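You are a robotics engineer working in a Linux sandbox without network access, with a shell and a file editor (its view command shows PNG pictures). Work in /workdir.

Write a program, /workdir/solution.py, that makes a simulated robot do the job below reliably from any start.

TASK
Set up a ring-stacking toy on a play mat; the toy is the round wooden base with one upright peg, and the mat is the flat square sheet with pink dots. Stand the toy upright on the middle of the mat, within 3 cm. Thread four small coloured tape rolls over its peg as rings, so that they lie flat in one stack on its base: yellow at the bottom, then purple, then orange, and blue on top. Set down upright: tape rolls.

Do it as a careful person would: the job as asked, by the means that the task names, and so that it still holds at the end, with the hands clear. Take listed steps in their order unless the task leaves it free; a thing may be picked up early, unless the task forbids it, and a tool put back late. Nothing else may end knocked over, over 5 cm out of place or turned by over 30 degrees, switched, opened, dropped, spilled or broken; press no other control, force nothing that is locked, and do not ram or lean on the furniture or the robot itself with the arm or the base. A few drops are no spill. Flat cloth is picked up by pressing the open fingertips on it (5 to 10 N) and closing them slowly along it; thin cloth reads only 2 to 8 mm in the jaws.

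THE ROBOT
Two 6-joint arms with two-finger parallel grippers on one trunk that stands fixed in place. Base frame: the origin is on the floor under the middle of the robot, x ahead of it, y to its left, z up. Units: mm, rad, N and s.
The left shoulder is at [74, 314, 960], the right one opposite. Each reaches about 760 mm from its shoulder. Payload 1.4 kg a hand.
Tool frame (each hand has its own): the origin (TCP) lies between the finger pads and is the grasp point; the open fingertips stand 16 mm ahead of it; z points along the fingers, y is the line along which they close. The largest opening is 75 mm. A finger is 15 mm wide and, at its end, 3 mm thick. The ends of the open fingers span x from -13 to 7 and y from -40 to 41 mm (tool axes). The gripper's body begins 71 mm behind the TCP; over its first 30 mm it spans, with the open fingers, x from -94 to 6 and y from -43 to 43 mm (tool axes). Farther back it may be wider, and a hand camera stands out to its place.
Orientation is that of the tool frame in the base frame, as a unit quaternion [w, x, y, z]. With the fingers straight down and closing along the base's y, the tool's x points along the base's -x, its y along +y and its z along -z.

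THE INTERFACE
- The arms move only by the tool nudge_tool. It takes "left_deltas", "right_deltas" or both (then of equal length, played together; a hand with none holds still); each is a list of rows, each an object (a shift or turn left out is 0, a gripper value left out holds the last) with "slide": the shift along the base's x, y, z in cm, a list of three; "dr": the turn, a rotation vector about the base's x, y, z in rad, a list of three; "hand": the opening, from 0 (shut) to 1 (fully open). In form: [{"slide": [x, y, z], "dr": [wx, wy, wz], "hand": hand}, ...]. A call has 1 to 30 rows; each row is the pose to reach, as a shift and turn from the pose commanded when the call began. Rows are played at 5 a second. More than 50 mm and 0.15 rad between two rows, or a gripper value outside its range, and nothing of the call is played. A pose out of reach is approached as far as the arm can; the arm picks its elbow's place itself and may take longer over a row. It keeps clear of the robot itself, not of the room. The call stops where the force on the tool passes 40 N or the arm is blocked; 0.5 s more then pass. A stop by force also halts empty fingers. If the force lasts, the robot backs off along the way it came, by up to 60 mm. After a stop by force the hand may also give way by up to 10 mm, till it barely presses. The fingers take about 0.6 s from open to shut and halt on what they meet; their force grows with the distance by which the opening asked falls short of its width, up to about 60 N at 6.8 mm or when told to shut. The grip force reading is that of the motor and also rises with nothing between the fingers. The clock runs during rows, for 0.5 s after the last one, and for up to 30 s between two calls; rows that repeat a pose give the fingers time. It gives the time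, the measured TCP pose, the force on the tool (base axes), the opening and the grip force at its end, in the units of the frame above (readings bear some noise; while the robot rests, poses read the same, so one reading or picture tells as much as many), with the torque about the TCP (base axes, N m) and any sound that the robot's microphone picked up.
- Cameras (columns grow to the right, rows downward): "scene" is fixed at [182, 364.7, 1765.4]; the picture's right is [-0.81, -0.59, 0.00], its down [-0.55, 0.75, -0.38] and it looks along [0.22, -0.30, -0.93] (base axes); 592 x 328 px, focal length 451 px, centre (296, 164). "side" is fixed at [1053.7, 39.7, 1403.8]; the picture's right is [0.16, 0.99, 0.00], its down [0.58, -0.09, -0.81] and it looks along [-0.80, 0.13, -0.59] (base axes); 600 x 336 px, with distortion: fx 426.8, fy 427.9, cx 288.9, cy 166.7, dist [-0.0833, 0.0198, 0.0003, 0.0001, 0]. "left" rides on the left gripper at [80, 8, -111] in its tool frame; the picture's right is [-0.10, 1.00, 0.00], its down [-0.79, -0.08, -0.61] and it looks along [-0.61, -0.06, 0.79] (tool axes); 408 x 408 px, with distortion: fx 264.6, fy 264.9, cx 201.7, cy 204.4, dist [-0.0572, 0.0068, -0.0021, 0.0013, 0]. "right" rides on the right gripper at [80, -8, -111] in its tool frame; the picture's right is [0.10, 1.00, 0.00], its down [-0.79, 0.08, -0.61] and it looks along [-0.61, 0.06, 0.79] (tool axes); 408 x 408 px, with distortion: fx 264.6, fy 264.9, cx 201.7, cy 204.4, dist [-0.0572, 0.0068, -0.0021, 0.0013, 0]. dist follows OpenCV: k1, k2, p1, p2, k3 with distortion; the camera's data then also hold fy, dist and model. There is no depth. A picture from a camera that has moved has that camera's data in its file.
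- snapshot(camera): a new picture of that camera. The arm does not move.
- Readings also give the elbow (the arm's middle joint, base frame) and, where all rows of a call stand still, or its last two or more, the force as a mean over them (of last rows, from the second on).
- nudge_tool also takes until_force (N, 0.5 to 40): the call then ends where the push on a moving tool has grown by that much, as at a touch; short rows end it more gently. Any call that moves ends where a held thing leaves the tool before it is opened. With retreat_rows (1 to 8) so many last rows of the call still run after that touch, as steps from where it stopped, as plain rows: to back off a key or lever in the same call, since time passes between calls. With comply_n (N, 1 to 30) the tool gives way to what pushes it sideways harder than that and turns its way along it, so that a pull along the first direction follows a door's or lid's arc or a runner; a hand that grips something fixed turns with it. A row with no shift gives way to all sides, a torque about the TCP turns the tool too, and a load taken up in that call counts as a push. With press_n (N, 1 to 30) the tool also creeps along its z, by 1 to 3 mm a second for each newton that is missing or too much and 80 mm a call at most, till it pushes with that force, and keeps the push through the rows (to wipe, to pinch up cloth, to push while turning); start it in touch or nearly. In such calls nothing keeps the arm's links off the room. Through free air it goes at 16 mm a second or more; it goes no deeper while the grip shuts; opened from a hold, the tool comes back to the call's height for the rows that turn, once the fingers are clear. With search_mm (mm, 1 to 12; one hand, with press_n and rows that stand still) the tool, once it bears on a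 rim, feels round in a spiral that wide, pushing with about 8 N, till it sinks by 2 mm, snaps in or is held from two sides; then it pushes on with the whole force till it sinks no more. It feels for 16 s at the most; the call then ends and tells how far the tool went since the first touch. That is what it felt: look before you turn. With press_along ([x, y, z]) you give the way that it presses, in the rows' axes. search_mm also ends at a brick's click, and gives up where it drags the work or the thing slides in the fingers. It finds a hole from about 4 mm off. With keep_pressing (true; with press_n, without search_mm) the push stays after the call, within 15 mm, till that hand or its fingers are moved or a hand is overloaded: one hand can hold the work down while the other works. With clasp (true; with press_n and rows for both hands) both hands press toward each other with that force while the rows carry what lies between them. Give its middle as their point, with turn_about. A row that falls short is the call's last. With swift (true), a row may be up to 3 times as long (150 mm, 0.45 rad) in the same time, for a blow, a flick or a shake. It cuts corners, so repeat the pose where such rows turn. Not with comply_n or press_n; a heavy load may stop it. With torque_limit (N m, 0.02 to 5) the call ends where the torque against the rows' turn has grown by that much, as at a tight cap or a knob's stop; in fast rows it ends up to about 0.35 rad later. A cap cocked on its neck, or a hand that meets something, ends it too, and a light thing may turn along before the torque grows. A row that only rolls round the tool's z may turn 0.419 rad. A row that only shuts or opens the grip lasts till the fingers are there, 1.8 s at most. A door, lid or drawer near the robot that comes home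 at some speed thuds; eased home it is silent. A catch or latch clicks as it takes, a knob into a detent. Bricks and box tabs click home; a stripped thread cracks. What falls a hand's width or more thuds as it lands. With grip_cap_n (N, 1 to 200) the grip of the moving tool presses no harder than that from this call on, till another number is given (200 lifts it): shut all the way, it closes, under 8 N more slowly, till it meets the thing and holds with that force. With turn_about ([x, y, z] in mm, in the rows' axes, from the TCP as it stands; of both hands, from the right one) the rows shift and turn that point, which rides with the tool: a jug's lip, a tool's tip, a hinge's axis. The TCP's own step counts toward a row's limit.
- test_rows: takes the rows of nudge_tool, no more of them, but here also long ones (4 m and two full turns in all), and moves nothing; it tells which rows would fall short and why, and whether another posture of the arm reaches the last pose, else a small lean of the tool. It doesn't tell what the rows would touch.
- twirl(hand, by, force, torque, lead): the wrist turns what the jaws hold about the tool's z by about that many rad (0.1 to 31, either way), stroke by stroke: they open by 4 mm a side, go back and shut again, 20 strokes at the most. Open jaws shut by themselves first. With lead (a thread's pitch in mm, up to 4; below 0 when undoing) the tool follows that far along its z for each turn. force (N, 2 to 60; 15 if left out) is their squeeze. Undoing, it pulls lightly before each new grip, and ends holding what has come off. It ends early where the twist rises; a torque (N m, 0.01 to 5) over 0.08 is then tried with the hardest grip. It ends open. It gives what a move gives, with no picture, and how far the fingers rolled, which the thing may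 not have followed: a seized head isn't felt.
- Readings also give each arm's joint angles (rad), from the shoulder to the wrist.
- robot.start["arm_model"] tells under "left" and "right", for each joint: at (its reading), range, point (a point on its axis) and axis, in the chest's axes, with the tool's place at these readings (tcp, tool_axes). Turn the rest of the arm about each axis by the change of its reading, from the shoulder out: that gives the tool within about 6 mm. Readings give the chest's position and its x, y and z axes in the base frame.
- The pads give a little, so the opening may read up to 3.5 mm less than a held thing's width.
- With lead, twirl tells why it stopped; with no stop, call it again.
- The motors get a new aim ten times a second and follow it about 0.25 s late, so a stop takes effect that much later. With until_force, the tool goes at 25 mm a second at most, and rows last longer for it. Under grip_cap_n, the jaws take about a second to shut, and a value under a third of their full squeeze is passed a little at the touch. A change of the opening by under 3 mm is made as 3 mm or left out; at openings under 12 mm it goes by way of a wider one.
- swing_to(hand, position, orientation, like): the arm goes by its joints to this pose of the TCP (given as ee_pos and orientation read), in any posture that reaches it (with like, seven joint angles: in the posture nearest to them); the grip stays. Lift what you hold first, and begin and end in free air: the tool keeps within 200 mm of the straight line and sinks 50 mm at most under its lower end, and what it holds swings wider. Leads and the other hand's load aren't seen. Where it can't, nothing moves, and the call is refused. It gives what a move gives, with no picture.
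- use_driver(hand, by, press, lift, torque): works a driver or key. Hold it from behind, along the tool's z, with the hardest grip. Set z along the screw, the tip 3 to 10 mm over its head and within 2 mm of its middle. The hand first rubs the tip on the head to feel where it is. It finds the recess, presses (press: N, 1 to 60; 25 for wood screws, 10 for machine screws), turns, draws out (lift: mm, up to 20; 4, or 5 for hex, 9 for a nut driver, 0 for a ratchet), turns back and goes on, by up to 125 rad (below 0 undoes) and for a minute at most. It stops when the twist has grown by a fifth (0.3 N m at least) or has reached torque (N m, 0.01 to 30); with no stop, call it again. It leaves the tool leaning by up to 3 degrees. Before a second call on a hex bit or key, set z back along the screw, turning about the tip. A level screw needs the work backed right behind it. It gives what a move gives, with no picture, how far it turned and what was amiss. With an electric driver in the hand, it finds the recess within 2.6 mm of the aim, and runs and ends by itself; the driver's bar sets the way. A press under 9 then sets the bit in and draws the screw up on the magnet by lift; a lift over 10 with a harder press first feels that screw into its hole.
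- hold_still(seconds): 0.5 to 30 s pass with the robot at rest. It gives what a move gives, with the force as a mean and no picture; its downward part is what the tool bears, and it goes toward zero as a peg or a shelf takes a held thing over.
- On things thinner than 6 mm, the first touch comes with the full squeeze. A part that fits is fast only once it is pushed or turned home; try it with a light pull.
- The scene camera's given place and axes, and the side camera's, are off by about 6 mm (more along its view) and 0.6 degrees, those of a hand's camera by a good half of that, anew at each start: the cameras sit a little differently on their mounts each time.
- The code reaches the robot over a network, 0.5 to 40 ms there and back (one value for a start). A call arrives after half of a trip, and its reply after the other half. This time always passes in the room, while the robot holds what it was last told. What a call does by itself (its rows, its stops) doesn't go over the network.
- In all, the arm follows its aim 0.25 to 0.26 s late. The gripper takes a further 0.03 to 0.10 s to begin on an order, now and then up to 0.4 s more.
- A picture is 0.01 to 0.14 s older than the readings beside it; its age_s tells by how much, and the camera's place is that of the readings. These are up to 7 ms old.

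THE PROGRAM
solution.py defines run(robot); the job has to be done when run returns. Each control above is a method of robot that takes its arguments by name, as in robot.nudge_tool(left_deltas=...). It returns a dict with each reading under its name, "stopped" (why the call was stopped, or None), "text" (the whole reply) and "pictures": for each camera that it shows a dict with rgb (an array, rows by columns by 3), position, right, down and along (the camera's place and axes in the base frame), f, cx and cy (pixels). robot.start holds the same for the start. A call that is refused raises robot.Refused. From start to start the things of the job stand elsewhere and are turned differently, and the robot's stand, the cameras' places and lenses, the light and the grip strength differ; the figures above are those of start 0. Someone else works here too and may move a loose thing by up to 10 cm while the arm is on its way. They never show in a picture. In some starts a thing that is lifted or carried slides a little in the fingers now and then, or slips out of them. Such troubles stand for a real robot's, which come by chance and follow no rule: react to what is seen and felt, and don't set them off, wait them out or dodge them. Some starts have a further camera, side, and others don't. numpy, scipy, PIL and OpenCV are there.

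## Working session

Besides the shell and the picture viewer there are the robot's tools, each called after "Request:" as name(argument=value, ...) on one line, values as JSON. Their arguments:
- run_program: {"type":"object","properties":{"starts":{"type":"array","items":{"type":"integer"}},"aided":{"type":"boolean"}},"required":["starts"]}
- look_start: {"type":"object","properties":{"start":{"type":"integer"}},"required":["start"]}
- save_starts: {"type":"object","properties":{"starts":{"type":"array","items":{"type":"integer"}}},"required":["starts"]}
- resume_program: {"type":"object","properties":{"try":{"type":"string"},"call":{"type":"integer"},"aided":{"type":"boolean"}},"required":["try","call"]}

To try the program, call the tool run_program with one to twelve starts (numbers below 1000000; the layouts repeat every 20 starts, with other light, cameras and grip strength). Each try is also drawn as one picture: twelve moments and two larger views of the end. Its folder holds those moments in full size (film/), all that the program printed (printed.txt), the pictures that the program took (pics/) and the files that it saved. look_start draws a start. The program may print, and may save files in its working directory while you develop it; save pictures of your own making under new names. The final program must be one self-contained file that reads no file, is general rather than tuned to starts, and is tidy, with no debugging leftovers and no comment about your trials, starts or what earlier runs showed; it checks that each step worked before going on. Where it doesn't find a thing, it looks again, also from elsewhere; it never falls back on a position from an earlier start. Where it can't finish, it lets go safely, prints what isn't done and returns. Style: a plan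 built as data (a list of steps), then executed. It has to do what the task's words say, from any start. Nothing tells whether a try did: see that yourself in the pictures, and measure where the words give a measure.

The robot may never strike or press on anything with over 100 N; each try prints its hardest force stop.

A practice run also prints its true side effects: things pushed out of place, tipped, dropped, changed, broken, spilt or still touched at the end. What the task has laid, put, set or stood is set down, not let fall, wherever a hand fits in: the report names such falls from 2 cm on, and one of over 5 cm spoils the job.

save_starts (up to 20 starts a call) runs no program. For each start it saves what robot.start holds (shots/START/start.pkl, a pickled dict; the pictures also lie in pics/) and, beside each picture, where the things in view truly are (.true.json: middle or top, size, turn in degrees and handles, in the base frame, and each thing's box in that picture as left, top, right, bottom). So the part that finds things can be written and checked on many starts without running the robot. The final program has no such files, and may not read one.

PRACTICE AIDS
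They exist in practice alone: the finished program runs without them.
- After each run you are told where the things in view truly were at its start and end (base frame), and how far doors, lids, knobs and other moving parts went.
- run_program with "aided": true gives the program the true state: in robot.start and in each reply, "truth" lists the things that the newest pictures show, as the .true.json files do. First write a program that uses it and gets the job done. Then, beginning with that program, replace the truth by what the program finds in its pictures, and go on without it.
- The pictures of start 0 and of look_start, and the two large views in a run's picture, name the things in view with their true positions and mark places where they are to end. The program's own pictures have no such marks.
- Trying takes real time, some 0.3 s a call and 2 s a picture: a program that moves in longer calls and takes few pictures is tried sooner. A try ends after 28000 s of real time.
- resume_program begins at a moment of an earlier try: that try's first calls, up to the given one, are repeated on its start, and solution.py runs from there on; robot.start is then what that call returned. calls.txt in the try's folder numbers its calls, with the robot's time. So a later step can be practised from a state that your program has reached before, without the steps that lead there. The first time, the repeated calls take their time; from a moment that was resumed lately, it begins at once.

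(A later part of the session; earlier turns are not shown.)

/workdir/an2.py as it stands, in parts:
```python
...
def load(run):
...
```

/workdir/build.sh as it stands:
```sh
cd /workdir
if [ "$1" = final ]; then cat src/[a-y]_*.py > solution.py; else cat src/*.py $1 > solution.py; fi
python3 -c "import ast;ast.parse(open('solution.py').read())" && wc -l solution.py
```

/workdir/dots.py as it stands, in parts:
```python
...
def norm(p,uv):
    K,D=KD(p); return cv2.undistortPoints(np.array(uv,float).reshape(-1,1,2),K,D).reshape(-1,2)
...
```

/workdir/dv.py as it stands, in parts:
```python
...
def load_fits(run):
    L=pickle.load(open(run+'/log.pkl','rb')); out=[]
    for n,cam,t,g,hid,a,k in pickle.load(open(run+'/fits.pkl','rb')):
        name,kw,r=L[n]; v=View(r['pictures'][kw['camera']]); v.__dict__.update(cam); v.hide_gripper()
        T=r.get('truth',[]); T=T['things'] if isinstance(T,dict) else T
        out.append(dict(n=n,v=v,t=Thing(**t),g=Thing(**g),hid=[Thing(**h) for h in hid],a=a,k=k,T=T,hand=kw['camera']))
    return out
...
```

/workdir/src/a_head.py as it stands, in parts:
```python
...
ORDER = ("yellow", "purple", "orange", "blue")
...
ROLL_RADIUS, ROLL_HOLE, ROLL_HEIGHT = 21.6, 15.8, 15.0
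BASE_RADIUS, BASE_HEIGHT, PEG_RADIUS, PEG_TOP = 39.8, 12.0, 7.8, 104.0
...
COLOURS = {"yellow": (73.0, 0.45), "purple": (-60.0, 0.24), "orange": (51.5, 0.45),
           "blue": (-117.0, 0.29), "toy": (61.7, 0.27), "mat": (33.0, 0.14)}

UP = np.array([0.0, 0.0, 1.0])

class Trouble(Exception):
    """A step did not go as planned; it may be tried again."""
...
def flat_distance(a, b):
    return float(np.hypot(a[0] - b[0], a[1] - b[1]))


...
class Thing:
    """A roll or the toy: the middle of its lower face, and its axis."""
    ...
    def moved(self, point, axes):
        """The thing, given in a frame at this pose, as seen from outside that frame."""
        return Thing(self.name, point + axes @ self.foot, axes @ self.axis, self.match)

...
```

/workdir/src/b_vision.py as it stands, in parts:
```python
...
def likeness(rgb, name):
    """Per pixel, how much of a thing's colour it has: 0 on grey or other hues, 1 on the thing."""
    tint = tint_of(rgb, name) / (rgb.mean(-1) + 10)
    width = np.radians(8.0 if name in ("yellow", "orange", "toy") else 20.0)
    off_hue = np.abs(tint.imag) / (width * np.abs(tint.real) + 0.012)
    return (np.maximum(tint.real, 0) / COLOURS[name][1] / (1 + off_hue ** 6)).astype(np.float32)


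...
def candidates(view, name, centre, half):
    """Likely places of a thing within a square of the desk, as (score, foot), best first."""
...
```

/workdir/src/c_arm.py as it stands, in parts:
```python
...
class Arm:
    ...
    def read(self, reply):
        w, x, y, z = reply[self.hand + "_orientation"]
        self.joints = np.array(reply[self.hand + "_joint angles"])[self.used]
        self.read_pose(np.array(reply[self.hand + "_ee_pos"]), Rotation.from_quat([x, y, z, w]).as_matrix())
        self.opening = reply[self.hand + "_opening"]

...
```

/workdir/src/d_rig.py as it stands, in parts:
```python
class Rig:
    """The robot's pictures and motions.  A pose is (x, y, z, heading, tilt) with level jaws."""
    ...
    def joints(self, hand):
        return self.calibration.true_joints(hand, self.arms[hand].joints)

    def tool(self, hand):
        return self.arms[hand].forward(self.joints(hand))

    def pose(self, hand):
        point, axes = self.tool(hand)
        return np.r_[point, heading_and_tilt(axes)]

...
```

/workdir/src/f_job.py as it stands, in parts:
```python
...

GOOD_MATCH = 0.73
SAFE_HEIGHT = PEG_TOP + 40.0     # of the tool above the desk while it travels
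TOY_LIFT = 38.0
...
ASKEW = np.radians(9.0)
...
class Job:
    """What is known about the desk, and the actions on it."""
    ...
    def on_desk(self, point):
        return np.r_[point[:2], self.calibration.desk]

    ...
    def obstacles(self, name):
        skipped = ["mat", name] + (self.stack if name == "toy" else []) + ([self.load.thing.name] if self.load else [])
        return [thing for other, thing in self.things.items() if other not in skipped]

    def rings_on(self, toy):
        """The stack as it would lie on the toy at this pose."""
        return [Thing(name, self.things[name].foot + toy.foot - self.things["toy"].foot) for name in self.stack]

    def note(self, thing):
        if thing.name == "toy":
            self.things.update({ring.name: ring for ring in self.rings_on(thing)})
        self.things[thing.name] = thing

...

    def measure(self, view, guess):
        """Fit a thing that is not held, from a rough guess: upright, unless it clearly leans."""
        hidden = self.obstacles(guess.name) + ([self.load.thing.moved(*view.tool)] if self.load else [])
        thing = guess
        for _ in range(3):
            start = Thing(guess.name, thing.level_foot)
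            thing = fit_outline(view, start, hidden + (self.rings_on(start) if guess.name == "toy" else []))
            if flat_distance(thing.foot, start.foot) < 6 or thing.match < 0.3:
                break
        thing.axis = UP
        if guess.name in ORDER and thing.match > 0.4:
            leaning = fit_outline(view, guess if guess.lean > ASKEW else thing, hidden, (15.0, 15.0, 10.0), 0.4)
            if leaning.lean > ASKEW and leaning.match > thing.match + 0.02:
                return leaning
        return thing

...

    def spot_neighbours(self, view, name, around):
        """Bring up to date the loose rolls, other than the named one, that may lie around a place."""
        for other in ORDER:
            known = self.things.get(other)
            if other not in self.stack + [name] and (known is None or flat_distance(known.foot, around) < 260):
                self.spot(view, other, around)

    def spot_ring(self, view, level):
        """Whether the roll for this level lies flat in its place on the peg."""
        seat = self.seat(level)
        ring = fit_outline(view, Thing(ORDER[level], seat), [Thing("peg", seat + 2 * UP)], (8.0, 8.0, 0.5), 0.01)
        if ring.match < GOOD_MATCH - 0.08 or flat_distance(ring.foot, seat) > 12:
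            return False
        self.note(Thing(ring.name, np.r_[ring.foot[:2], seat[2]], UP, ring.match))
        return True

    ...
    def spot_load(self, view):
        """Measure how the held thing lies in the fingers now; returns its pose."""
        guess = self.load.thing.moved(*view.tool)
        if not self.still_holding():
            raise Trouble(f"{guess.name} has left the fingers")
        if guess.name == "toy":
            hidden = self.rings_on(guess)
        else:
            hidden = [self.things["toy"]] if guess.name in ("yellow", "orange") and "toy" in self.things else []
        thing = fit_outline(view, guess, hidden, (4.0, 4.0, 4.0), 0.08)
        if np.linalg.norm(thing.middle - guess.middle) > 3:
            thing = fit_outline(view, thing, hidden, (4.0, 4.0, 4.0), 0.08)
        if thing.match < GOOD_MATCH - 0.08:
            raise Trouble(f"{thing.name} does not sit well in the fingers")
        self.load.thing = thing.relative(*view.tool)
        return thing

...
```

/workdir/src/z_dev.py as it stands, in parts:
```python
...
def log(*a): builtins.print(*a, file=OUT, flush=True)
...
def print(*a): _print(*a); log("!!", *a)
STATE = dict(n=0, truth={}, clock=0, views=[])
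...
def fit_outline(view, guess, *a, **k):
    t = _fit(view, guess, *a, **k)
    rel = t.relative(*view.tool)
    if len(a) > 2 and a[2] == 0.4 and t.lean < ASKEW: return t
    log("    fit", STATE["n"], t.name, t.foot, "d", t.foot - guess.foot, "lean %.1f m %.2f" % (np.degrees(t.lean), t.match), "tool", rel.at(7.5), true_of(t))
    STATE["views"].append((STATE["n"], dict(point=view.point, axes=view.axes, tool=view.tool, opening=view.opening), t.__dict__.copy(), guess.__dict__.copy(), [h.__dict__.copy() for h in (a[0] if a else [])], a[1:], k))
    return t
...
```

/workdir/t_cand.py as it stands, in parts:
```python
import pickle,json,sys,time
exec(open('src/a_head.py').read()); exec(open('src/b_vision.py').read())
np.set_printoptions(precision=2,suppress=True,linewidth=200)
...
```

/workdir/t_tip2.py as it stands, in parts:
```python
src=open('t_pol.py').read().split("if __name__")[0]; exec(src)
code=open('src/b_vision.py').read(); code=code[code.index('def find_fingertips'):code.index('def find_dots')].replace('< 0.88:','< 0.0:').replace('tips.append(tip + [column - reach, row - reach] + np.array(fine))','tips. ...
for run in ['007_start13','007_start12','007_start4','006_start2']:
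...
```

View /workdir/v/a.png

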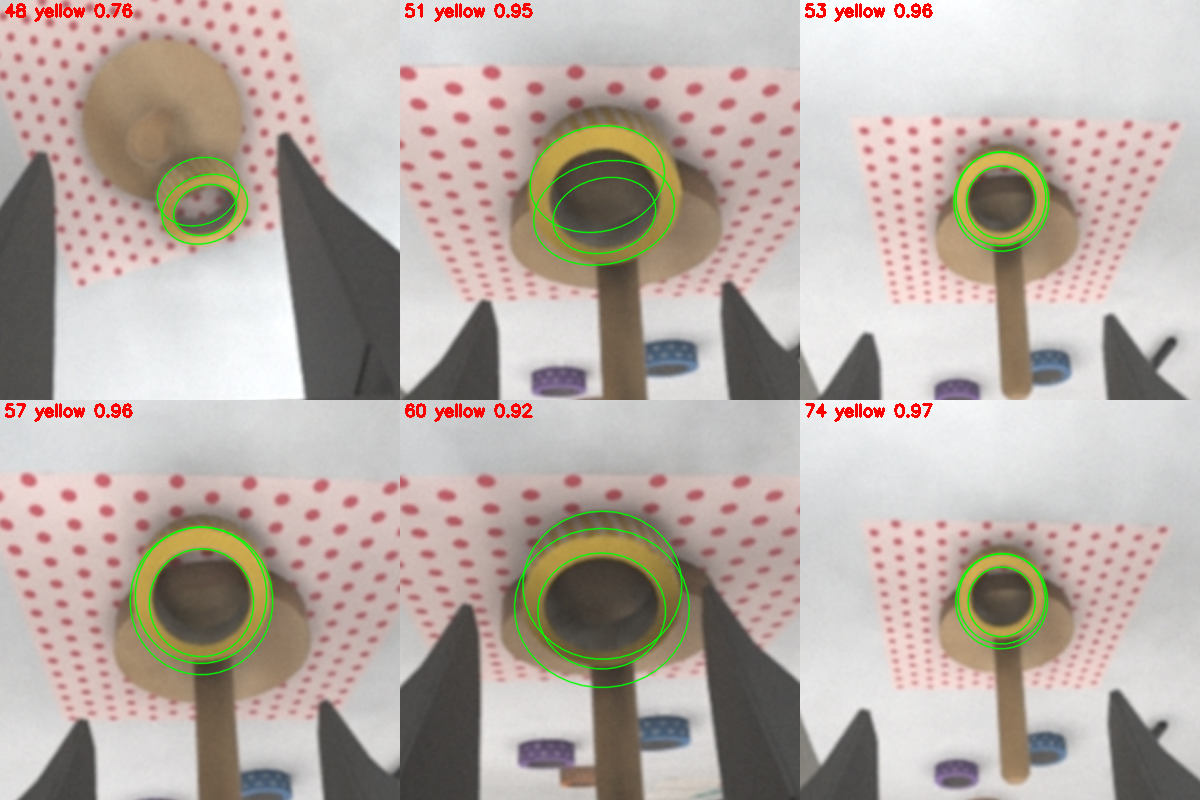

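```bash
cd /workdir && cat > t_lean.py <<'EOF'
exec(open('dv.py').read())
run=sys.argv[1]; name=sys.argv[2]; lo,hi=int(sys.argv[3]),int(sys.argv[4]); off=np.array(eval(sys.argv[5]))
F=load_fits(run); seen=set(); desk=750+off[2]
def seat(t): return Thing(t.name,t.foot+(desk-t.lowest)*UP,t.axis)
for f in F:
    if f['t'].name!=name or not lo<=f['n']<=hi or f['n'] in seen or len(f['a'])>0 and f['a'][-1]!=0.4: continue
    if len(f['a'])==0: continue
    seen.add(f['n']); v=f['v']
    tr=min([x for x in f['T'] if x['name']=='washi tape roll'],key=lambda x:np.linalg.norm(x['centre']-f['t'].middle)); c=np.array(tr['centre'])+off
    out=[]
    for hid in (f['hid'],[h for h in f['hid'] if h.name!='toy']):
        cand=candidates(v,name,np.r_[c[:2],desk],150.0)
        t=Thing(name,cand[0][1]) if cand else Thing(name,np.r_[c[:2],desk])
        t=fit_outline(v,t,hid); up=t.match
        for i in range(3): t=fit_outline(v,seat(t),hid,(15.,15.,2.),0.4)
        out.append('up %.2f m %.2f lean %2.0f low %4.1f e %s'%(up,t.match,np.degrees(t.lean),t.lowest-desk,t.middle-c))
    print(f['n'],tr['tilt'],' | '.join(out))
EOF
python3 t_lean.py runs/010_start43 yellow 48 86 '[-5,-5.5,0.7]'; grep -n 'fit .* orange' runs/010_start43/out.txt | grep 'tilt 2[01]' | cut -c1-170 | head -14
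```

```text
48 28 up 0.77 m 0.77 lean 27 low -0.6 e [ 0.9  0.1 -1. ] | up 0.64 m 0.83 lean 28 low -0.6 e [ 0.9  0.1 -0.8]
51 28 up 0.92 m 0.94 lean 14 low  0.0 e [ -0.5 -10.5  -4.5] | up 0.66 m 0.83 lean 27 low -0.4 e [-0.6  0.1 -0.9]
53 28 up 0.86 m 0.95 lean 42 low  0.8 e [-0.9  1.8  3.8] | up 0.63 m 0.76 lean 46 low -6.3 e [ 1.1 -3.9 -2.6]
55 28 up 0.90 m 0.96 lean 45 low -0.3 e [-1.4  0.4  3.3] | up 0.64 m 0.77 lean 47 low -6.6 e [ 0.8 -4.8 -2.7]
57 28 up 0.90 m 0.92 lean  9 low  0.3 e [ -1.1 -10.   -6. ] | up 0.65 m 0.81 lean 42 low -5.6 e [-1.  -5.9 -2.5]
60 28 up 0.86 m 0.90 lean 27 low -1.2 e [-1.2 -2.7 -1.7] | up 0.63 m 0.87 lean 27 low -0.9 e [-2.  -2.3 -1.3]
62 28 up 0.83 m 0.89 lean 53 low -6.3 e [-0.2 -0.2 -1.6] | up 0.63 m 0.86 lean 27 low -0.2 e [-0.6 -0.4 -0.7]
74 28 up 0.89 m 0.95 lean 46 low -0.2 e [-1.2  0.6  3.5] | up 0.64 m 0.75 lean 48 low -6.2 e [ 0.9 -4.6 -2.2]
76 28 up 0.91 m 0.93 lean 13 low -0.5 e [ -0.1 -10.4  -5.5] | up 0.64 m 0.75 lean 47 low -6.3 e [-0.1 -6.1 -2.3]
78 28 up 0.85 m 0.95 lean 39 low  1.5 e [-1.8 -0.1  3.8] | up 0.65 m 0.80 lean 39 low -4.6 e [-0.7 -4.6 -2.2]
80 28 up 0.83 m 0.96 lean 38 low  0.5 e [-0.3  0.3  2.7] | up 0.62 m 0.75 lean 39 low -4.6 e [ 0.5 -3.3 -2.1]
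82 28 up 0.87 m 0.88 lean  9 low  0.5 e [-0.8 -8.9 -5.7] | up 0.65 m 0.82 lean 42 low -5.8 e [-0.6 -5.4 -2.7]
84 28 up 0.86 m 0.91 lean 27 low -0.8 e [-1.9 -2.6 -1.4] | up 0.63 m 0.87 lean 27 low -0.7 e [-1.9 -2.1 -1.2]
86 28 up 0.86 m 0.90 lean 28 low -1.1 e [-2.1 -2.8 -1.3] | up 0.63 m 0.88 lean 28 low -0.7 e [-2.1 -2.3 -1.1]
268:    fit 180 orange [ 418.6 -101.   753. ] d [-0.2 -1.3  2. ] lean 0.1 m 0.75 tool [ 17.6  -6.  134.4] true [423. -99. 765.] tilt 21 err [-4.4 -2.1 -4.5]
269:    fit 180 orange [ 420.8 -104.8  758.4] d [ 2.2 -3.8  5.4] lean 20.8 m 0.91 tool [ 18.7  -5.8 128.9] true [423. -99. 765.] tilt 21 err [-4.6 -4.7  0.4]
293:    fit 185 orange [ 427.1 -103.1  762.1] d [8.7 0.6 4.1] lean 0.0 m 0.73 tool [-12.1   3.4 145.8] true [423. -99. 765.] tilt 21 err [ 4.1 -4.1  4.6]
294:    fit 185 orange [ 425.1 -102.1  764.7] d [-1.9  1.   2.6] lean 0.0 m 0.75 tool [-11.3   3.5 142.6] true [423. -99. 765.] tilt 21 err [ 2.1 -3.1  7.2]
295:    fit 185 orange [ 429.2 -102.8  767.7] d [8.4 2.  9.3] lean 41.2 m 0.85 tool [-11.    3.9 141.1] true [423. -99. 765.] tilt 21 err [ 1.5 -2.3  8.4]
304:    fit 187 orange [ 430.9 -100.1  757. ] d [ 6.4  1.2 -8.8] lean 0.1 m 0.70 tool [19.   4.9 69.6] true [423. -99. 765.] tilt 21 err [ 7.9 -1.1 -0.5]
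305:    fit 187 orange [ 431.8 -100.4  755.8] d [ 0.9 -0.2 -1.2] lean 0.0 m 0.70 tool [18.6  4.9 71.1] true [423. -99. 765.] tilt 21 err [ 8.8 -1.4 -1.7]
306:    fit 187 orange [ 428.5 -100.3  759.7] d [-0.7  2.5 -8.1] lean 22.1 m 0.88 tool [22.7  4.5 65.6] true [423. -99. 765.] tilt 21 err [ 2.8 -0.4  1.6]
309:    fit 190 orange [ 424.2 -100.   759.8] d [-1.7 -0.7  0.7] lean 0.1 m 0.76 tool [ 1.8 -1.5 13. ] true [423. -99. 765.] tilt 21 err [ 1.2 -1.   2.3]
310:    fit 190 orange [ 427.  -101.4  760.1] d [-1.5 -1.   0.4] lean 20.2 m 0.91 tool [ 1.3 -1.7 13.4] true [423. -99. 765.] tilt 21 err [ 1.6 -1.4  2.2]
313:    fit 193 orange [427.7 -97.1 778.9] d [ 0.1  0.1 -0.3] lean 19.5 m 0.85 tool [-1.4  0.1  9.6] true [424. -95. 783.] tilt 20 err [ 1.4 -1.2  2.9]
315:    fit 196 orange [402.9 283.5 793.3] d [ 0.5 -0.  -0.4] lean 20.5 m 0.86 tool [-1.6 -0.  10.2] true [404. 288. 802.] tilt 21 err [-3.7 -4.4 -1.7]
```

```bash
cd /workdir && python3 - <<'EOF'
p='src/f_job.py'; s=open(p).read()
old=s[s.index('    def measure(self, view, guess):'):s.index('    def spot_neighbours')]
new='''    def rests_on_toy(self, thing):
        return (thing.name in ORDER and "toy" in self.things
                and flat_distance(thing.middle, self.things["toy"].foot) < BASE_RADIUS + ROLL_RADIUS - 3)

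    def in_the_way(self, view, thing):
        """What may hide a thing that is not held; of the toy, only the peg hides a roll that rests on it."""
        others = self.obstacles(thing.name) + ([self.load.thing.moved(*view.tool)] if self.load else [])
        if self.rests_on_toy(thing):
            return [Thing("peg", other.foot) if other.name == "toy" else other for other in others]
        return others + (self.rings_on(thing) if thing.name == "toy" else [])

    def measure(self, view, guess):
        """Fit a thing that is not held, from a rough guess: upright, unless it clearly leans."""
        thing = guess
        for _ in range(3):
            start = Thing(guess.name, thing.level_foot)
            hidden = self.in_the_way(view, start)
            thing = fit_outline(view, start, hidden)
            if flat_distance(thing.foot, start.foot) < 6 or thing.match < 0.3:
                break
        thing.axis = UP
        if guess.name not in ORDER or thing.match < 0.4:
            return thing
        leaning = fit_outline(view, guess if guess.lean > ASKEW else thing, hidden, (15.0, 15.0, 10.0), 0.4)
        for _ in range(2):
            if leaning.lean > ASKEW:
                leaning.foot[2] += self.calibration.desk - leaning.lowest
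                leaning = fit_outline(view, leaning, hidden, lean=0.4)
        return leaning if leaning.lean > ASKEW and leaning.match > thing.match + 0.02 else thing

    def spot(self, view, name, near=None):
        """Measure a thing that lies on the desk, near where it was; None if it is not there."""
        known = self.things.get(name)
        guesses = [known] if known is not None and known.match else []
        near = self.on_desk(known.foot if near is None else near)
        guesses += [Thing(name, foot) for _, foot in candidates(view, name, near, 150.0)[:2]]
        for guess in guesses:
            thing = self.measure(view, guess)
            if (thing.match > (FAIR_MATCH if self.rests_on_toy(thing) else GOOD_MATCH)
                    and -15 < thing.lowest - self.calibration.desk < 25):
                self.note(thing)
                return thing
        return None

'''
s=s.replace(old,new)
s=s.replace('GOOD_MATCH = 0.73\n','GOOD_MATCH, FAIR_MATCH = 0.73, 0.65\n').replace('GOOD_MATCH - 0.08','FAIR_MATCH')
old=s[s.index('        if guess.name == "toy":\n            hidden = self.rings_on(guess)'):s.index('        thing = fit_outline(view, guess, hidden, (4.0')]
new='''        hidden = self.rings_on(guess) if guess.name == "toy" else []
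        if guess.name in WOOD_LIKE and guess.foot[2] > self.calibration.desk + PEG_TOP:
            hidden = [self.things["toy"]]
'''
s=s.replace(old,new)
open(p,'w').write(s)
p='src/a_head.py'; s=open(p).read()
s=s.replace('''"toy": (61.7, 0.27), "mat": (33.0, 0.14)}
''','''"toy": (61.7, 0.27), "mat": (33.0, 0.14)}
WOOD_LIKE = ("yellow", "orange")     # rolls whose hue is close to the toy's
''')
open(p,'w').write(s)
p='src/b_vision.py'; s=open(p).read()
s=s.replace('8.0 if name in ("yellow", "orange", "toy") else 20.0','8.0 if name in WOOD_LIKE + ("toy",) else 20.0')
open(p,'w').write(s)
EOF
grep -n 'FAIR_MATCH\|WOOD_LIKE' src/*.py; grep -h 'fit .* \(yellow\|orange\)' runs/009*/out.txt | awk '{ if (match($0,/\[[^]]*\]/)) { split(substr($0,RSTART+1,RLENGTH-2),a," "); if (a[3]>830) print int(a[3]) } }' | sort -n | uniq -c | head
```

```text
src/a_head.py:27:WOOD_LIKE = ("yellow", "orange")     # rolls whose hue is close to the toy's
src/b_vision.py:89:    width = np.radians(8.0 if name in WOOD_LIKE + ("toy",) else 20.0)
src/f_job.py:5:GOOD_MATCH, FAIR_MATCH = 0.73, 0.65
src/f_job.py:172:            if (thing.match > (FAIR_MATCH if self.rests_on_toy(thing) else GOOD_MATCH)
src/f_job.py:189:        if ring.match < FAIR_MATCH or flat_distance(ring.foot, seat) > 12:
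src/f_job.py:203:        if guess.name in WOOD_LIKE and guess.foot[2] > self.calibration.desk + PEG_TOP:
src/f_job.py:208:        if thing.match < FAIR_MATCH:
      2 863
      1 865
      1 866
      1 868
      3 869
     10 870
      6 871
      7 872
      2 873
      7 874
```

```bash
cd /workdir && cat > dev_drop2.py <<'EOF'


# ---- development only: make rolls fall near the peg, and blind the fixed cameras
import random, zlib
_job_init = Job.__init__
def job_init(self, robot):
    STATE["job"] = self; STATE["dropped"] = set()
    STATE["rnd"] = random.Random(zlib.crc32(repr((robot.start["left_ee_pos"], robot.start["right_force"])).encode()))
    _job_init(self, robot)
    if STATE["rnd"].random() < 0.5:
        log("!! BLIND"); self.things.clear(); self.fixed_cameras = []
Job.__init__ = job_init
_play = Rig.play
def play(self, hand, rows, **o):
    job = STATE["job"]
    if job.load and job.load.thing.name in ORDER and job.load.thing.name not in STATE["dropped"] and "slide" in rows[0] and len(rows) > 2:
        held = job.load.thing.moved(*self.tool(hand)).middle
        d = [flat_distance(held + 10 * np.array(r["slide"]), job.things["toy"].foot) for r in rows]
        limit = STATE["rnd"].choice([5, 15, 25, 35, 50])
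        ks = [i for i, x in enumerate(d) if x < limit]
        if ks:
            STATE["dropped"].add(job.load.thing.name)
            k = ks[0]
            rows = [dict(r) for r in rows[:k + 1]]
            rows += [dict(rows[-1]), dict(rows[-1], hand=0.7), dict(rows[-1], hand=0.7)]
            self.read(self.robot.nudge_tool(**{hand + "_deltas": rows}))
            log("!! DROP", job.load.thing.name, "%.0f" % d[k], self.pose(hand)[:3], "toy", job.things["toy"].foot)
            self.read(self.robot.nudge_tool(**{hand + "_deltas": [{"hand": 0.3}]}))
            self.arms[hand].command = self.arms[hand].joints.copy()
            r = self.robot.snapshot(camera="scene")
            log("!! LIES", [(np.array(t["centre"]), t["tilt"]) for t in STATE["truth"] if t["name"] == "washi tape roll"])
            raise Trouble("dropped on purpose")
    return _play(self, hand, rows, **o)
Rig.play = play
EOF
sh build.sh dev_drop2.py
```

```text
1587 solution.py
```

Request:
run_program(starts=[44,48,49,51,52,61], aided=true)

```text
start 44: the program ran to its end; ended at 304 s after 160 calls; force stops 0; side effects: washi roll tipped; washi roll was dropped, not set down; washi roll was dropped, not set down; washi roll was dropped, not set down; picture: runs/011_start44/film.png
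truly, at the start (base frame, mm): tape roll stand middle [514.0, 295.0, 802.0], turned -18.0 degrees; dotted paper sheet middle [505.0, 50.0, 750.0], its own corners [[424.0, 120.0, 750.0], [434.0, -31.0, 750.0], [586.0, -21.0, 750.0], [576.0, 131.0, 750.0]], 100% lying open; washi tape roll middle [413.0, 269.0, 757.0], turned 115.0 degrees; peg of the tape roll stand top [514.0, 295.0, 762.0], turned -18.0 degrees; washi tape roll middle [391.0, -39.0, 757.0], turned -91.0 degrees; washi tape roll middle [502.0, -182.0, 757.0], turned 47.0 degrees; washi tape roll middle [607.0, -93.0, 757.0], turned 134.0 degrees
truly, at the end (base frame, mm): tape roll stand middle [505.0, 53.0, 802.0], turned -46.0 degrees; dotted paper sheet middle [505.0, 51.0, 750.0], its own corners [[424.0, 121.0, 750.0], [434.0, -30.0, 750.0], [586.0, -20.0, 750.0], [576.0, 132.0, 750.0]], 100% lying open; washi tape roll middle [505.0, 53.0, 770.0], turned 23.0 degrees; peg of the tape roll stand top [505.0, 53.0, 762.0], turned -46.0 degrees; washi tape roll middle [498.0, 52.0, 785.0], turned -98.0 degrees; washi tape roll middle [510.0, 48.0, 800.0], turned 76.0 degrees; washi tape roll middle [504.0, 49.0, 815.0], turned 152.0 degrees
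truly, parts that move: brayer drum turns from 0 (shut) to 360 (open) degrees: -0 at the start, -0 to -0 on the way, -0 at the end; tweezer leg turns from 0 (shut) to 3 (open) degrees: -0 at the start, -0 to -0 on the way, -0 at the end; tape runner roller turns from 0 (shut) to 360 (open) degrees: -0 at the start, -0 to -0 on the way, -0 at the end; album ring half turns from 0 (shut) to 100 (open) degrees: 0 at the start, 0 to 0 on the way, 0 at the end
Trouble with 'thread the yellow roll over the peg': dropped on purpose.
Trouble with 'thread the purple roll over the peg': dropped on purpose.
Trouble with 'thread the orange roll over the peg': dropped on purpose.
Trouble with 'thread the blue roll over the peg': dropped on purpose.
Done.
calls 160 clock 304.5 real 273

start 48: the program ran to its end; ended at 408 s after 208 calls; force stops 0; side effects: washi roll tipped; washi roll tipped; washi roll tipped; washi roll was dropped, not set down; picture: runs/011_start48/film.png
truly, at the start (base frame, mm): tape roll stand middle [539.0, 273.0, 802.0], turned 134.0 degrees; dotted paper sheet middle [505.0, 50.0, 750.0], its own corners [[424.0, 120.0, 750.0], [434.0, -31.0, 750.0], [586.0, -21.0, 750.0], [576.0, 131.0, 750.0]], 100% lying open; washi tape roll middle [405.0, 231.0, 757.0], turned 157.0 degrees; peg of the tape roll stand top [539.0, 273.0, 762.0], turned 134.0 degrees; washi tape roll middle [424.0, -127.0, 757.0], turned 147.0 degrees; washi tape roll middle [516.0, -262.0, 757.0], turned 134.0 degrees; washi tape roll middle [612.0, -65.0, 757.0], turned -105.0 degrees
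truly, at the end (base frame, mm): tape roll stand middle [510.0, 49.0, 802.0], turned 106.0 degrees; dotted paper sheet middle [506.0, 50.0, 750.0], its own corners [[425.0, 121.0, 750.0], [435.0, -31.0, 750.0], [587.0, -21.0, 750.0], [577.0, 131.0, 750.0]], 100% lying open; washi tape roll middle [510.0, 49.0, 770.0], turned -6.0 degrees; peg of the tape roll stand top [510.0, 49.0, 762.0], turned 106.0 degrees; washi tape roll middle [506.0, 50.0, 785.0], turned 161.0 degrees; washi tape roll middle [510.0, 52.0, 800.0], turned -168.0 degrees; washi tape roll middle [511.0, 50.0, 815.0], turned -65.0 degrees
truly, parts that move: brayer drum turns from 0 (shut) to 360 (open) degrees: -0 at the start, -0 to -0 on the way, -0 at the end; tweezer leg turns from 0 (shut) to 3 (open) degrees: -0 at the start, -0 to -0 on the way, -0 at the end; tape runner roller turns from 0 (shut) to 360 (open) degrees: -0 at the start, -0 to -0 on the way, -0 at the end; album ring half turns from 0 (shut) to 100 (open) degrees: 0 at the start, 0 to 0 on the way, 0 at the end
Trouble with 'thread the yellow roll over the peg': dropped on purpose.
Trouble with 'thread the purple roll over the peg': dropped on purpose.
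Trouble with 'thread the orange roll over the peg': dropped on purpose.
Trouble with 'thread the blue roll over the peg': dropped on purpose.
Done.
calls 208 clock 408.4 real 383

start 49: the program ran to its end; ended at 487 s after 282 calls; force stops 0; side effects: washi roll tipped; washi roll tipped; washi roll was dropped, not set down; washi roll was dropped, not set down; picture: runs/011_start49/film.png
truly, at the start (base frame, mm): tape roll stand middle [562.0, 294.0, 802.0], turned 81.0 degrees; dotted paper sheet middle [505.0, 50.0, 750.0], its own corners [[424.0, 121.0, 750.0], [434.0, -31.0, 750.0], [586.0, -21.0, 750.0], [576.0, 131.0, 750.0]], 100% lying open; washi tape roll middle [424.0, 174.0, 757.0], turned 72.0 degrees; peg of the tape roll stand top [562.0, 294.0, 762.0], turned 81.0 degrees; washi tape roll middle [415.0, -83.0, 757.0], turned 118.0 degrees; washi tape roll middle [503.0, -188.0, 757.0], turned 132.0 degrees; washi tape roll middle [614.0, -171.0, 757.0], turned 79.0 degrees
truly, at the end (base frame, mm): tape roll stand middle [505.0, 51.0, 802.0], turned 78.0 degrees; dotted paper sheet middle [505.0, 50.0, 750.0], its own corners [[425.0, 121.0, 750.0], [435.0, -31.0, 750.0], [586.0, -20.0, 750.0], [576.0, 131.0, 750.0]], 100% lying open; washi tape roll middle [506.0, 53.0, 770.0], turned 52.0 degrees; peg of the tape roll stand top [505.0, 51.0, 762.0], turned 78.0 degrees; washi tape roll middle [504.0, 52.0, 785.0], turned 89.0 degrees; washi tape roll middle [503.0, 50.0, 800.0], turned 104.0 degrees; washi tape roll middle [506.0, 49.0, 815.0], turned 156.0 degrees
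truly, parts that move: brayer drum turns from 0 (shut) to 360 (open) degrees: -0 at the start, -0 to -0 on the way, -0 at the end; tweezer leg turns from 0 (shut) to 3 (open) degrees: -0 at the start, -0 to -0 on the way, -0 at the end; tape runner roller turns from 0 (shut) to 360 (open) degrees: -0 at the start, -0 to -0 on the way, -0 at the end; album ring half turns from 0 (shut) to 100 (open) degrees: 0 at the start, 0 to 0 on the way, 0 at the end
Trouble with 'stand the toy on the middle of the mat': the left arm fell short (stopped in row 6 (left hand): the held thing left the tool; the commanded pose is now the measured one).
Trouble with 'thread the yellow roll over the peg': dropped on purpose.
Trouble with 'thread the purple roll over the peg': dropped on purpose.
Trouble with 'thread the orange roll over the peg': dropped on purpose.
Trouble with 'thread the blue roll over the peg': dropped on purpose.
Done.
calls 282 clock 486.6 real 480

start 51: the program ran to its end; ended at 482 s after 256 calls; force stops 0; side effects: washi roll tipped; washi roll tipped; washi roll was dropped, not set down; washi roll was dropped, not set down; washi roll was dropped, not set down; washi roll was dropped, not set down; picture: runs/011_start51/film.png
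truly, at the start (base frame, mm): tape roll stand middle [441.0, 358.0, 802.0], turned 177.0 degrees; dotted paper sheet middle [405.0, 50.0, 750.0], its own corners [[324.0, 120.0, 750.0], [334.0, -31.0, 750.0], [486.0, -21.0, 750.0], [476.0, 131.0, 750.0]], 100% lying open; washi tape roll middle [312.0, 201.0, 757.0], turned -42.0 degrees; peg of the tape roll stand top [441.0, 358.0, 762.0], turned 177.0 degrees; washi tape roll middle [388.0, -126.0, 757.0], turned 31.0 degrees; washi tape roll middle [428.0, -268.0, 757.0], turned 84.0 degrees; washi tape roll middle [507.0, -165.0, 757.0], turned -154.0 degrees; journal pen middle [562.0, -129.0, 756.0], turned 2.0 degrees; pen cap middle [566.0, -186.0, 756.0], turned 2.0 degrees; brayer drum middle [575.0, 135.0, 763.0], turned to -0.0 degrees (shut 0.0, open 360.0); tweezer leg middle [626.0, -17.0, 754.0], turned to -0.0 degrees (shut 0.0, open 3.0); tweezers middle [634.0, -22.0, 750.0], turned -47.0 degrees
truly, at the end (base frame, mm): tape roll stand middle [401.0, 47.0, 802.0], turned 128.0 degrees; dotted paper sheet middle [403.0, 48.0, 750.0], its own corners [[326.0, 123.0, 750.0], [329.0, -29.0, 750.0], [481.0, -26.0, 750.0], [478.0, 125.0, 750.0]], 100% lying open; washi tape roll middle [401.0, 48.0, 770.0], turned 71.0 degrees; peg of the tape roll stand top [401.0, 47.0, 762.0], turned 128.0 degrees; washi tape roll middle [401.0, 46.0, 785.0], turned 103.0 degrees; washi tape roll middle [405.0, 50.0, 800.0], turned 164.0 degrees; washi tape roll middle [403.0, 48.0, 815.0], turned 87.0 degrees; journal card middle [592.0, -487.0, 750.0], turned -102.0 degrees; journal card middle [585.0, -390.0, 750.0], turned -88.0 degrees; lace strip middle [588.0, -575.0, 751.0], its own corners [[535.0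, -552.0, 750.0], [532.0, -573.0, 750.0], [641.0, -597.0, 750.0], [644.0, -575.0, 750.0]], 100% lying open
truly, parts that move: brayer drum turns from 0 (shut) to 360 (open) degrees: -0 at the start, -0 to -0 on the way, -0 at the end; tweezer leg turns from 0 (shut) to 3 (open) degrees: -0 at the start, -0 to -0 on the way, -0 at the end; tape runner roller turns from 0 (shut) to 360 (open) degrees: -0 at the start, -0 to -0 on the way, -0 at the end; album ring half turns from 0 (shut) to 100 (open) degrees: 0 at the start, 0 to 0 on the way, 0 at the end
Trouble with 'thread the yellow roll over the peg': dropped on purpose.
Trouble with 'thread the purple roll over the peg': dropped on purpose.
Trouble with 'thread the orange roll over the peg': dropped on purpose.
Trouble with 'thread the blue roll over the peg': dropped on purpose.
Done.
calls 256 clock 481.6 real 478

start 52: the program ran to its end; ended at 388 s after 207 calls; force stops 0; side effects: washi roll tipped; washi roll tipped; washi roll was dropped, not set down; washi roll was dropped, not set down; picture: runs/011_start52/film.png
truly, at the start (base frame, mm): tape roll stand middle [472.0, 236.0, 802.0], turned -171.0 degrees; dotted paper sheet middle [455.0, 50.0, 750.0], its own corners [[374.0, 120.0, 750.0], [384.0, -31.0, 750.0], [536.0, -21.0, 750.0], [526.0, 131.0, 750.0]], 100% lying open; washi tape roll middle [343.0, 200.0, 757.0], turned 33.0 degrees; peg of the tape roll stand top [472.0, 236.0, 762.0], turned -171.0 degrees; washi tape roll middle [363.0, -166.0, 757.0], turned 69.0 degrees; washi tape roll middle [443.0, -181.0, 757.0], turned 24.0 degrees; washi tape roll middle [486.0, -94.0, 757.0], turned 19.0 degrees; journal pen middle [612.0, -129.0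, 756.0], turned 2.0 degrees; pen cap middle [616.0, -186.0, 756.0], turned 2.0 degrees
truly, at the end (base frame, mm): tape roll stand middle [462.0, 48.0, 802.0], turned 169.0 degrees; dotted paper sheet middle [456.0, 50.0, 750.0], its own corners [[371.0, 115.0, 750.0], [391.0, -36.0, 750.0], [542.0, -16.0, 750.0], [522.0, 135.0, 750.0]], 100% lying open; washi tape roll middle [456.0, 47.0, 770.0], turned 110.0 degrees; peg of the tape roll stand top [462.0, 48.0, 762.0], turned 169.0 degrees; washi tape roll middle [460.0, 44.0, 785.0], turned 90.0 degrees; washi tape roll middle [463.0, 47.0, 800.0], turned -71.0 degrees; washi tape roll middle [463.0, 50.0, 815.0], turned -79.0 degrees
truly, parts that move: brayer drum turns from 0 (shut) to 360 (open) degrees: -0 at the start, -0 to -0 on the way, -0 at the end; tape runner roller turns from 0 (shut) to 360 (open) degrees: -0 at the start, -0 to -0 on the way, -0 at the end; tweezer leg turns from 0 (shut) to 3 (open) degrees: -0 at the start, -0 to -0 on the way, -0 at the end; album ring half turns from 0 (shut) to 100 (open) degrees: 0 at the start, 0 to 0 on the way, 0 at the end
Trouble with 'thread the yellow roll over the peg': dropped on purpose.
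Trouble with 'thread the purple roll over the peg': dropped on purpose.
Trouble with 'thread the orange roll over the peg': dropped on purpose.
Trouble with 'thread the blue roll over the peg': dropped on purpose.
Done.
calls 207 clock 388.3 real 363

start 61: the program ran to its end; ended at 1044 s after 428 calls; force stops 0; side effects: washi roll tipped; washi roll tipped; washi roll was dropped, not set down; washi roll was dropped, not set down; washi roll was dropped, not set down; washi roll was dropped, not set down; picture: runs/011_start61/film.png
truly, at the start (base frame, mm): tape roll stand middle [597.0, 181.0, 802.0], turned -113.0 degrees; dotted paper sheet middle [428.0, -4.0, 750.0], its own corners [[420.0, 104.0, 750.0], [321.0, -11.0, 750.0], [435.0, -111.0, 750.0], [535.0, 4.0, 750.0]], 100% lying open; washi tape roll middle [514.0, 248.0, 757.0], turned 81.0 degrees; peg of the tape roll stand top [597.0, 181.0, 762.0], turned -113.0 degrees; washi tape roll middle [310.0, -71.0, 757.0], turned -113.0 degrees; washi tape roll middle [276.0, -216.0, 757.0], turned -111.0 degrees; washi tape roll middle [475.0, -124.0, 757.0], turned -31.0 degrees; journal pen middle [412.0, -241.0, 756.0], turned -43.0 degrees; pen cap middle [375.0, -284.0, 756.0], turned -43.0 degrees; album ring middle [394.0, -349.0, 752.0], turned -135.0 degrees; tweezer leg middle [537.0, -207.0, 754.0], turned to -0.0 degrees (shut 0.0, open 3.0); tweezers middle [538.0, -216.0, 750.0], turned -92.0 degrees; album ring half middle [374.0, -371.0, 752.0], turned to 0.0 degrees (shut 0.0, open 100.0); leaf-shaped ink pad lid middle [516.0, -300.0, 763.0], turned -162.0 degrees; leaf-shaped ink pad middle [515.0, -300.0, 757.0], turned -162.0 degrees; metal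 charm middle [539.0, -279.0, 752.0], turned -139.0 degrees
truly, at the end (base frame, mm): tape roll stand middle [430.0, -3.0, 802.0], turned -141.0 degrees; dotted paper sheet middle [428.0, -3.0, 750.0], its own corners [[420.0, 104.0, 750.0], [320.0, -11.0, 750.0], [436.0, -110.0, 750.0], [535.0, 5.0, 750.0]], 100% lying open; washi tape roll middle [434.0, -5.0, 770.0], turned 49.0 degrees; peg of the tape roll stand top [430.0, -3.0, 762.0], turned -141.0 degrees; washi tape roll middle [432.0, -3.0, 785.0], turned -114.0 degrees; washi tape roll middle [431.0, -3.0, 800.0], turned -84.0 degrees; washi tape roll middle [390.0, -32.0, 772.0], turned -51.0 degrees; jar lid middle [371.0, -583.0, 834.0], turned -135.0 degrees; journal card middle [244.0, -442.0, 750.0], turned -133.0 degrees; square ink pad lid middle [322.0, -506.0, 762.0], turned -127.0 degrees; wooden stamp middle [269.0, -566.0, 761.0], turned -121.0 degrees; journal card middle [180.0, -515.0, 750.0], turned -147.0 degrees; square ink pad middle [322.0, -506.0, 756.0], turned -127.0 degrees; bead jar middle [371.0, -583.0, 794.0], turned -135.0 degrees; lace strip middle [115.0, -574.0, 751.0], its own corners [[94.0, -521.0, 750.0], [77.0, -534.0, 750.0], [137.0, -628.0, 750.0], [155.0, -614.0, 750.0]], 100% lying open; album ring half middle [374.0, -371.0, 752.0], turned to 0.0 degrees (shut 0.0, open 100.0)
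truly, parts that move: tweezer leg turns from 0 (shut) to 3 (open) degrees: -0 at the start, -0 to -0 on the way, -0 at the end; album ring half turns from 0 (shut) to 100 (open) degrees: 0 at the start, 0 to 0 on the way, 0 at the end; brayer drum turns from 0 (shut) to 360 (open) degrees: -0 at the start, -0 to -0 on the way, -0 at the end; tape runner roller turns from 0 (shut) to 360 (open) degrees: -0 at the start, -0 to -0 on the way, -0 at the end
Trouble with 'thread the yellow roll over the peg': dropped on purpose.
Trouble with 'thread the purple roll over the peg': dropped on purpose.
Trouble with 'thread the orange roll over the peg': dropped on purpose.
Trouble with 'thread the blue roll over the peg': dropped on purpose.
Trouble with 'thread the blue roll over the peg': cannot find blue.
Trouble with 'thread the blue roll over the peg': cannot find blue.
Trouble with 'thread the blue roll over the peg': cannot find blue.
Trouble with 'thread the blue roll over the peg': cannot find blue.
Trouble with 'thread the blue roll over the peg': cannot find blue.
Trouble with 'thread the blue roll over the peg': cannot find blue.
Trouble with 'thread the blue roll over the peg': cannot find blue.
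Not done: thread the blue roll over the peg.
calls 428 clock 1044.4 real 981
```

```bash
cd /workdir; for r in runs/011*; do echo == $r $(grep -c BLIND $r/out.txt); grep -A1 'DROP' $r/out.txt | grep -v '^--' | paste - - | python3 -c "
import sys,re
for l in sys.stdin:
    m=re.match(r'!! DROP (\w+) (\d+)',l); i='yellow purple orange blue'.split().index(m[1])
    L=re.findall(r'array\(\[(.*?)\]\), (\d+)',l)
    print('  ',m[1],'from',m[2],'mm off axis ->',L[i] if len(L)==4 else L)"; done; sed -n '1,/left the tool/p' runs/011_start49/out.txt | tail -6 | cut -c1-170; sed -n '/DROP blue/,$p' runs/011_start61/out.txt | grep 'fit .* blue' | cut -c1-165 | sed -n '7,22p'
```

```text
== runs/011_start44 1
   yellow from 22 mm off axis -> ('441.,  87., 758.', '180')
   purple from 9 mm off axis -> ('499.,  53., 785.', '0')
   orange from 5 mm off axis -> ('511.,  48., 800.', '0')
   blue from 4 mm off axis -> ('504.,  49., 815.', '0')
== runs/011_start48 0
   yellow from 13 mm off axis -> ('443.,  77., 758.', '180')
   purple from 5 mm off axis -> ('505.,  49., 785.', '0')
   orange from 27 mm off axis -> ('454., -52., 757.', '180')
   blue from 24 mm off axis -> ('442.,   4., 758.', '180')
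== runs/011_start49 1
   yellow from 49 mm off axis -> ('454.,  79., 764.', '18')
   purple from 47 mm off axis -> ('464.,   3., 758.', '0')
   orange from 44 mm off axis -> ('436.,  -9., 758.', '180')
   blue from 43 mm off axis -> ('444.,  -2., 758.', '180')
== runs/011_start51 0
   yellow from 44 mm off axis -> ('387., 108., 764.', '17')
   purple from 46 mm off axis -> ('382.,  -5., 764.', '18')
   orange from 35 mm off axis -> ('326., -38., 758.', '180')
   blue from 47 mm off axis -> ('357., -31., 758.', '179')
== runs/011_start52 1
   yellow from 18 mm off axis -> ('455.,  48., 770.', '0')
   purple from 3 mm off axis -> ('459.,  45., 785.', '0')
   orange from 45 mm off axis -> ('389., -24., 758.', '180')
   blue from 25 mm off axis -> ('409., -21., 758.', '180')
== runs/011_start61 1
   yellow from 44 mm off axis -> ('381.,  42., 758.', '0')
   purple from 30 mm off axis -> ('341.,  20., 758.', '179')
   orange from 47 mm off axis -> ('393.,  51., 758.', '0')
   blue from 41 mm off axis -> ('390., -32., 772.', '90')
  glide 24 t=64 l [557.7 297.1 841.6] [-0.1 18. ] err [-1.8  0.1 -0.6] [ 0.4 -0.3] F [-1.8, 1.4, 1.3]
    fit 25 toy [561.9 296.6 747.9] d [ 0.1 -0.5 -0.5] lean 0.4 m 0.99 tool [20.1 -0.5 83.2] true [562. 294. 802.] tilt 0 err [-0.3  2.2 -2.1]
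  grip 26 15.4 29.0
  glide 27 t=68 l [555.9 296.9 858.8] [ 0.3 17.7] err [-3.5 -0.1 -5.1] [-0.  -1.3] F [-1.8, 0.3, -2.8]
    fit 28 toy [556.4 297.4 761. ] d [0.3 0.7 0.3] lean 1.0 m 0.98 tool [20.   0.5 83. ] true [557. 295. 814.] tilt 1 err [ 0.2  2.  -1. ]
  STOP 29 stopped in row 6 (left hand): the held thing left the tool; the commanded pose is now the measured one []
    fit 238 blue [443.9  12.1 802.2] d [13.9 12.5 -0.7] lean 0.3 m 0.00 tool [-36.9   0.8 125.3] true [431.  -3. 800.] tilt 0 err [12.8 15.   9.7]
    fit 240 blue [444.1  11.6 802.1] d [14.  12.3 -0.6] lean 0.3 m 0.00 tool [-39.9   1.2 125.1] true [431.  -3. 800.] tilt 0 err [13.1 14.6  9.6]
    fit 242 blue [434.9  16.3 801.9] d [ 2.7 18.1 -0.7] lean 0.3 m 0.00 tool [-36.5  -2.8 124.2] true [431.  -3. 800.] tilt 0 err [ 3.9 19.2  9.4]
    fit 259 blue [389.1 -31.3 739.8] d [ 3.1  2.7 -6.1] lean 0.2 m 0.28 tool [-10.3   6.  182.2] true [390. -32. 772.] tilt 90 err [ -1.    0.7 -24.7]
    fit 270 blue [444.8  12.  802.2] d [14.2 12.6 -0.7] lean 0.3 m 0.00 tool [-35.7   1.1 125.9] true [431.  -3. 800.] tilt 0 err [13.7 15.   9.7]
    fit 272 blue [443.8  11.4 802.1] d [14.  12.3 -0.7] lean 0.3 m 0.00 tool [-39.1   1.  125. ] true [431.  -3. 800.] tilt 0 err [12.7 14.4  9.6]
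    fit 274 blue [434.8  15.8 802.5] d [ 2.5 18.1 -0.7] lean 0.3 m 0.00 tool [-39.   -3.3 119.8] true [431.  -3. 800.] tilt 0 err [ 3.8 18.8 10. ]
    fit 291 blue [388.6 -31.3 739.8] d [ 2.6  2.7 -6.2] lean 0.2 m 0.28 tool [-10.6   0.7 183.4] true [390. -32. 772.] tilt 90 err [ -1.4   0.7 -24.7]
    fit 302 blue [444.5  11.9 802.1] d [14.2 12.2 -0.7] lean 0.3 m 0.00 tool [-37.4  -1.1 125.6] true [431.  -3. 800.] tilt 0 err [13.5 14.9  9.6]
    fit 304 blue [444.8  11.2 802.2] d [13.9 12.1 -0.7] lean 0.3 m 0.00 tool [-39.   -0.1 124.8] true [431.  -3. 800.] tilt 0 err [13.7 14.2  9.7]
    fit 306 blue [434.5  16.  802.2] d [ 3.  18.3 -0.7] lean 0.3 m 0.00 tool [-37.2  -1.3 120.7] true [431.  -3. 800.] tilt 0 err [ 3.5 19.   9.7]
    fit 323 blue [389.1 -31.4 739.6] d [ 3.1  2.6 -6.4] lean 0.2 m 0.29 tool [-10.3   4.2 183.2] true [390. -32. 772.] tilt 90 err [ -1.    0.6 -24.9]
    fit 334 blue [444.2  12.  802.1] d [14.1 12.4 -0.7] lean 0.3 m 0.00 tool [-36.6  -0.5 125.5] true [431.  -3. 800.] tilt 0 err [13.2 15.   9.6]
    fit 336 blue [444.1  10.5 802.4] d [14.  12.2 -0.7] lean 0.3 m 0.00 tool [-38.7   0.9 124.7] true [431.  -3. 800.] tilt 0 err [13.1 13.5  9.9]
    fit 338 blue [435.3  17.2 803.2] d [ 3.  19.1 -0.7] lean 0.3 m 0.00 tool [-42.2  -4.  120.7] true [431.  -3. 800.] tilt 0 err [ 4.3 20.1 10.7]
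    fit 355 blue [389.1 -31.6 739.4] d [ 3.1  2.4 -6.5] lean 0.2 m 0.28 tool [-12.4   3.3 183.6] true [390. -32. 772.] tilt 90 err [ -0.9   0.4 -25.1]
```

```bash
cd /workdir && sh build.sh final && (python3 -m pyflakes solution.py 2>&1 | head); awk 'length>120 {print FILENAME": "FNR": "length": "$0}' src/[a-y]_*.py; python3 - <<'EOF'
import ast,re
s=open('/workdir/solution.py').read(); t=ast.parse(s)
names=set()
for n in ast.walk(t):
    if isinstance(n,(ast.FunctionDef,ast.ClassDef)): names.add(n.name)
    if isinstance(n,ast.Name) and isinstance(n.ctx,ast.Store): names.add(n.id)
    if isinstance(n,ast.Attribute) and isinstance(n.ctx,ast.Store): names.add(n.attr)
    if isinstance(n,ast.arg): names.add(n.arg)
print('once:',[n for n in sorted(names) if len(re.findall(r'\b'+n+r'\b',s))<2])
EOF
grep -n -i 'start [0-9]\|trial\|debug\|truth\|open(\|pickle\|earlier' solution.py
```

```text
1490 solution.py
python3.13: No module named pyflakes
src/c_arm.py: 56: 121:             step = np.linalg.solve(rates @ np.swapaxes(rates, -1, -2) + 60 * np.eye(6), rates @ error[..., None])[..., 0]
src/e_plan.py: 74: 127:     return sum(8 * np.maximum(1 - gap / wanted, 0) ** 2 + np.where(gap < 0.15 * wanted, IMPOSSIBLE, 0) for gap, wanted in gaps)
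src/f_job.py: 62: 121:         corners = self.calibration.mat + turn((self.calibration.mat_turn + np.pi / 4 + np.arange(4) * np.pi / 2)[:, None]
src/f_job.py: 90: 127:                 self.go(self.rig.arms[hand].from_polar([side * bearing, 300.0, self.calibration.desk + 270, side * yaw, tilt]))
src/f_job.py: 109: 123:         return self.look_from(target, self.rig.arms[self.hand].bearing(target) + yaw, tilt, SAFE_HEIGHT + 40, FULL_OPENING)
src/f_job.py: 376: 122:             heading = self.grasp.pick + self.rig.arms[self.hand].bearing(place) - self.rig.arms[self.hand].bearing(origin)
once: ['run']
```

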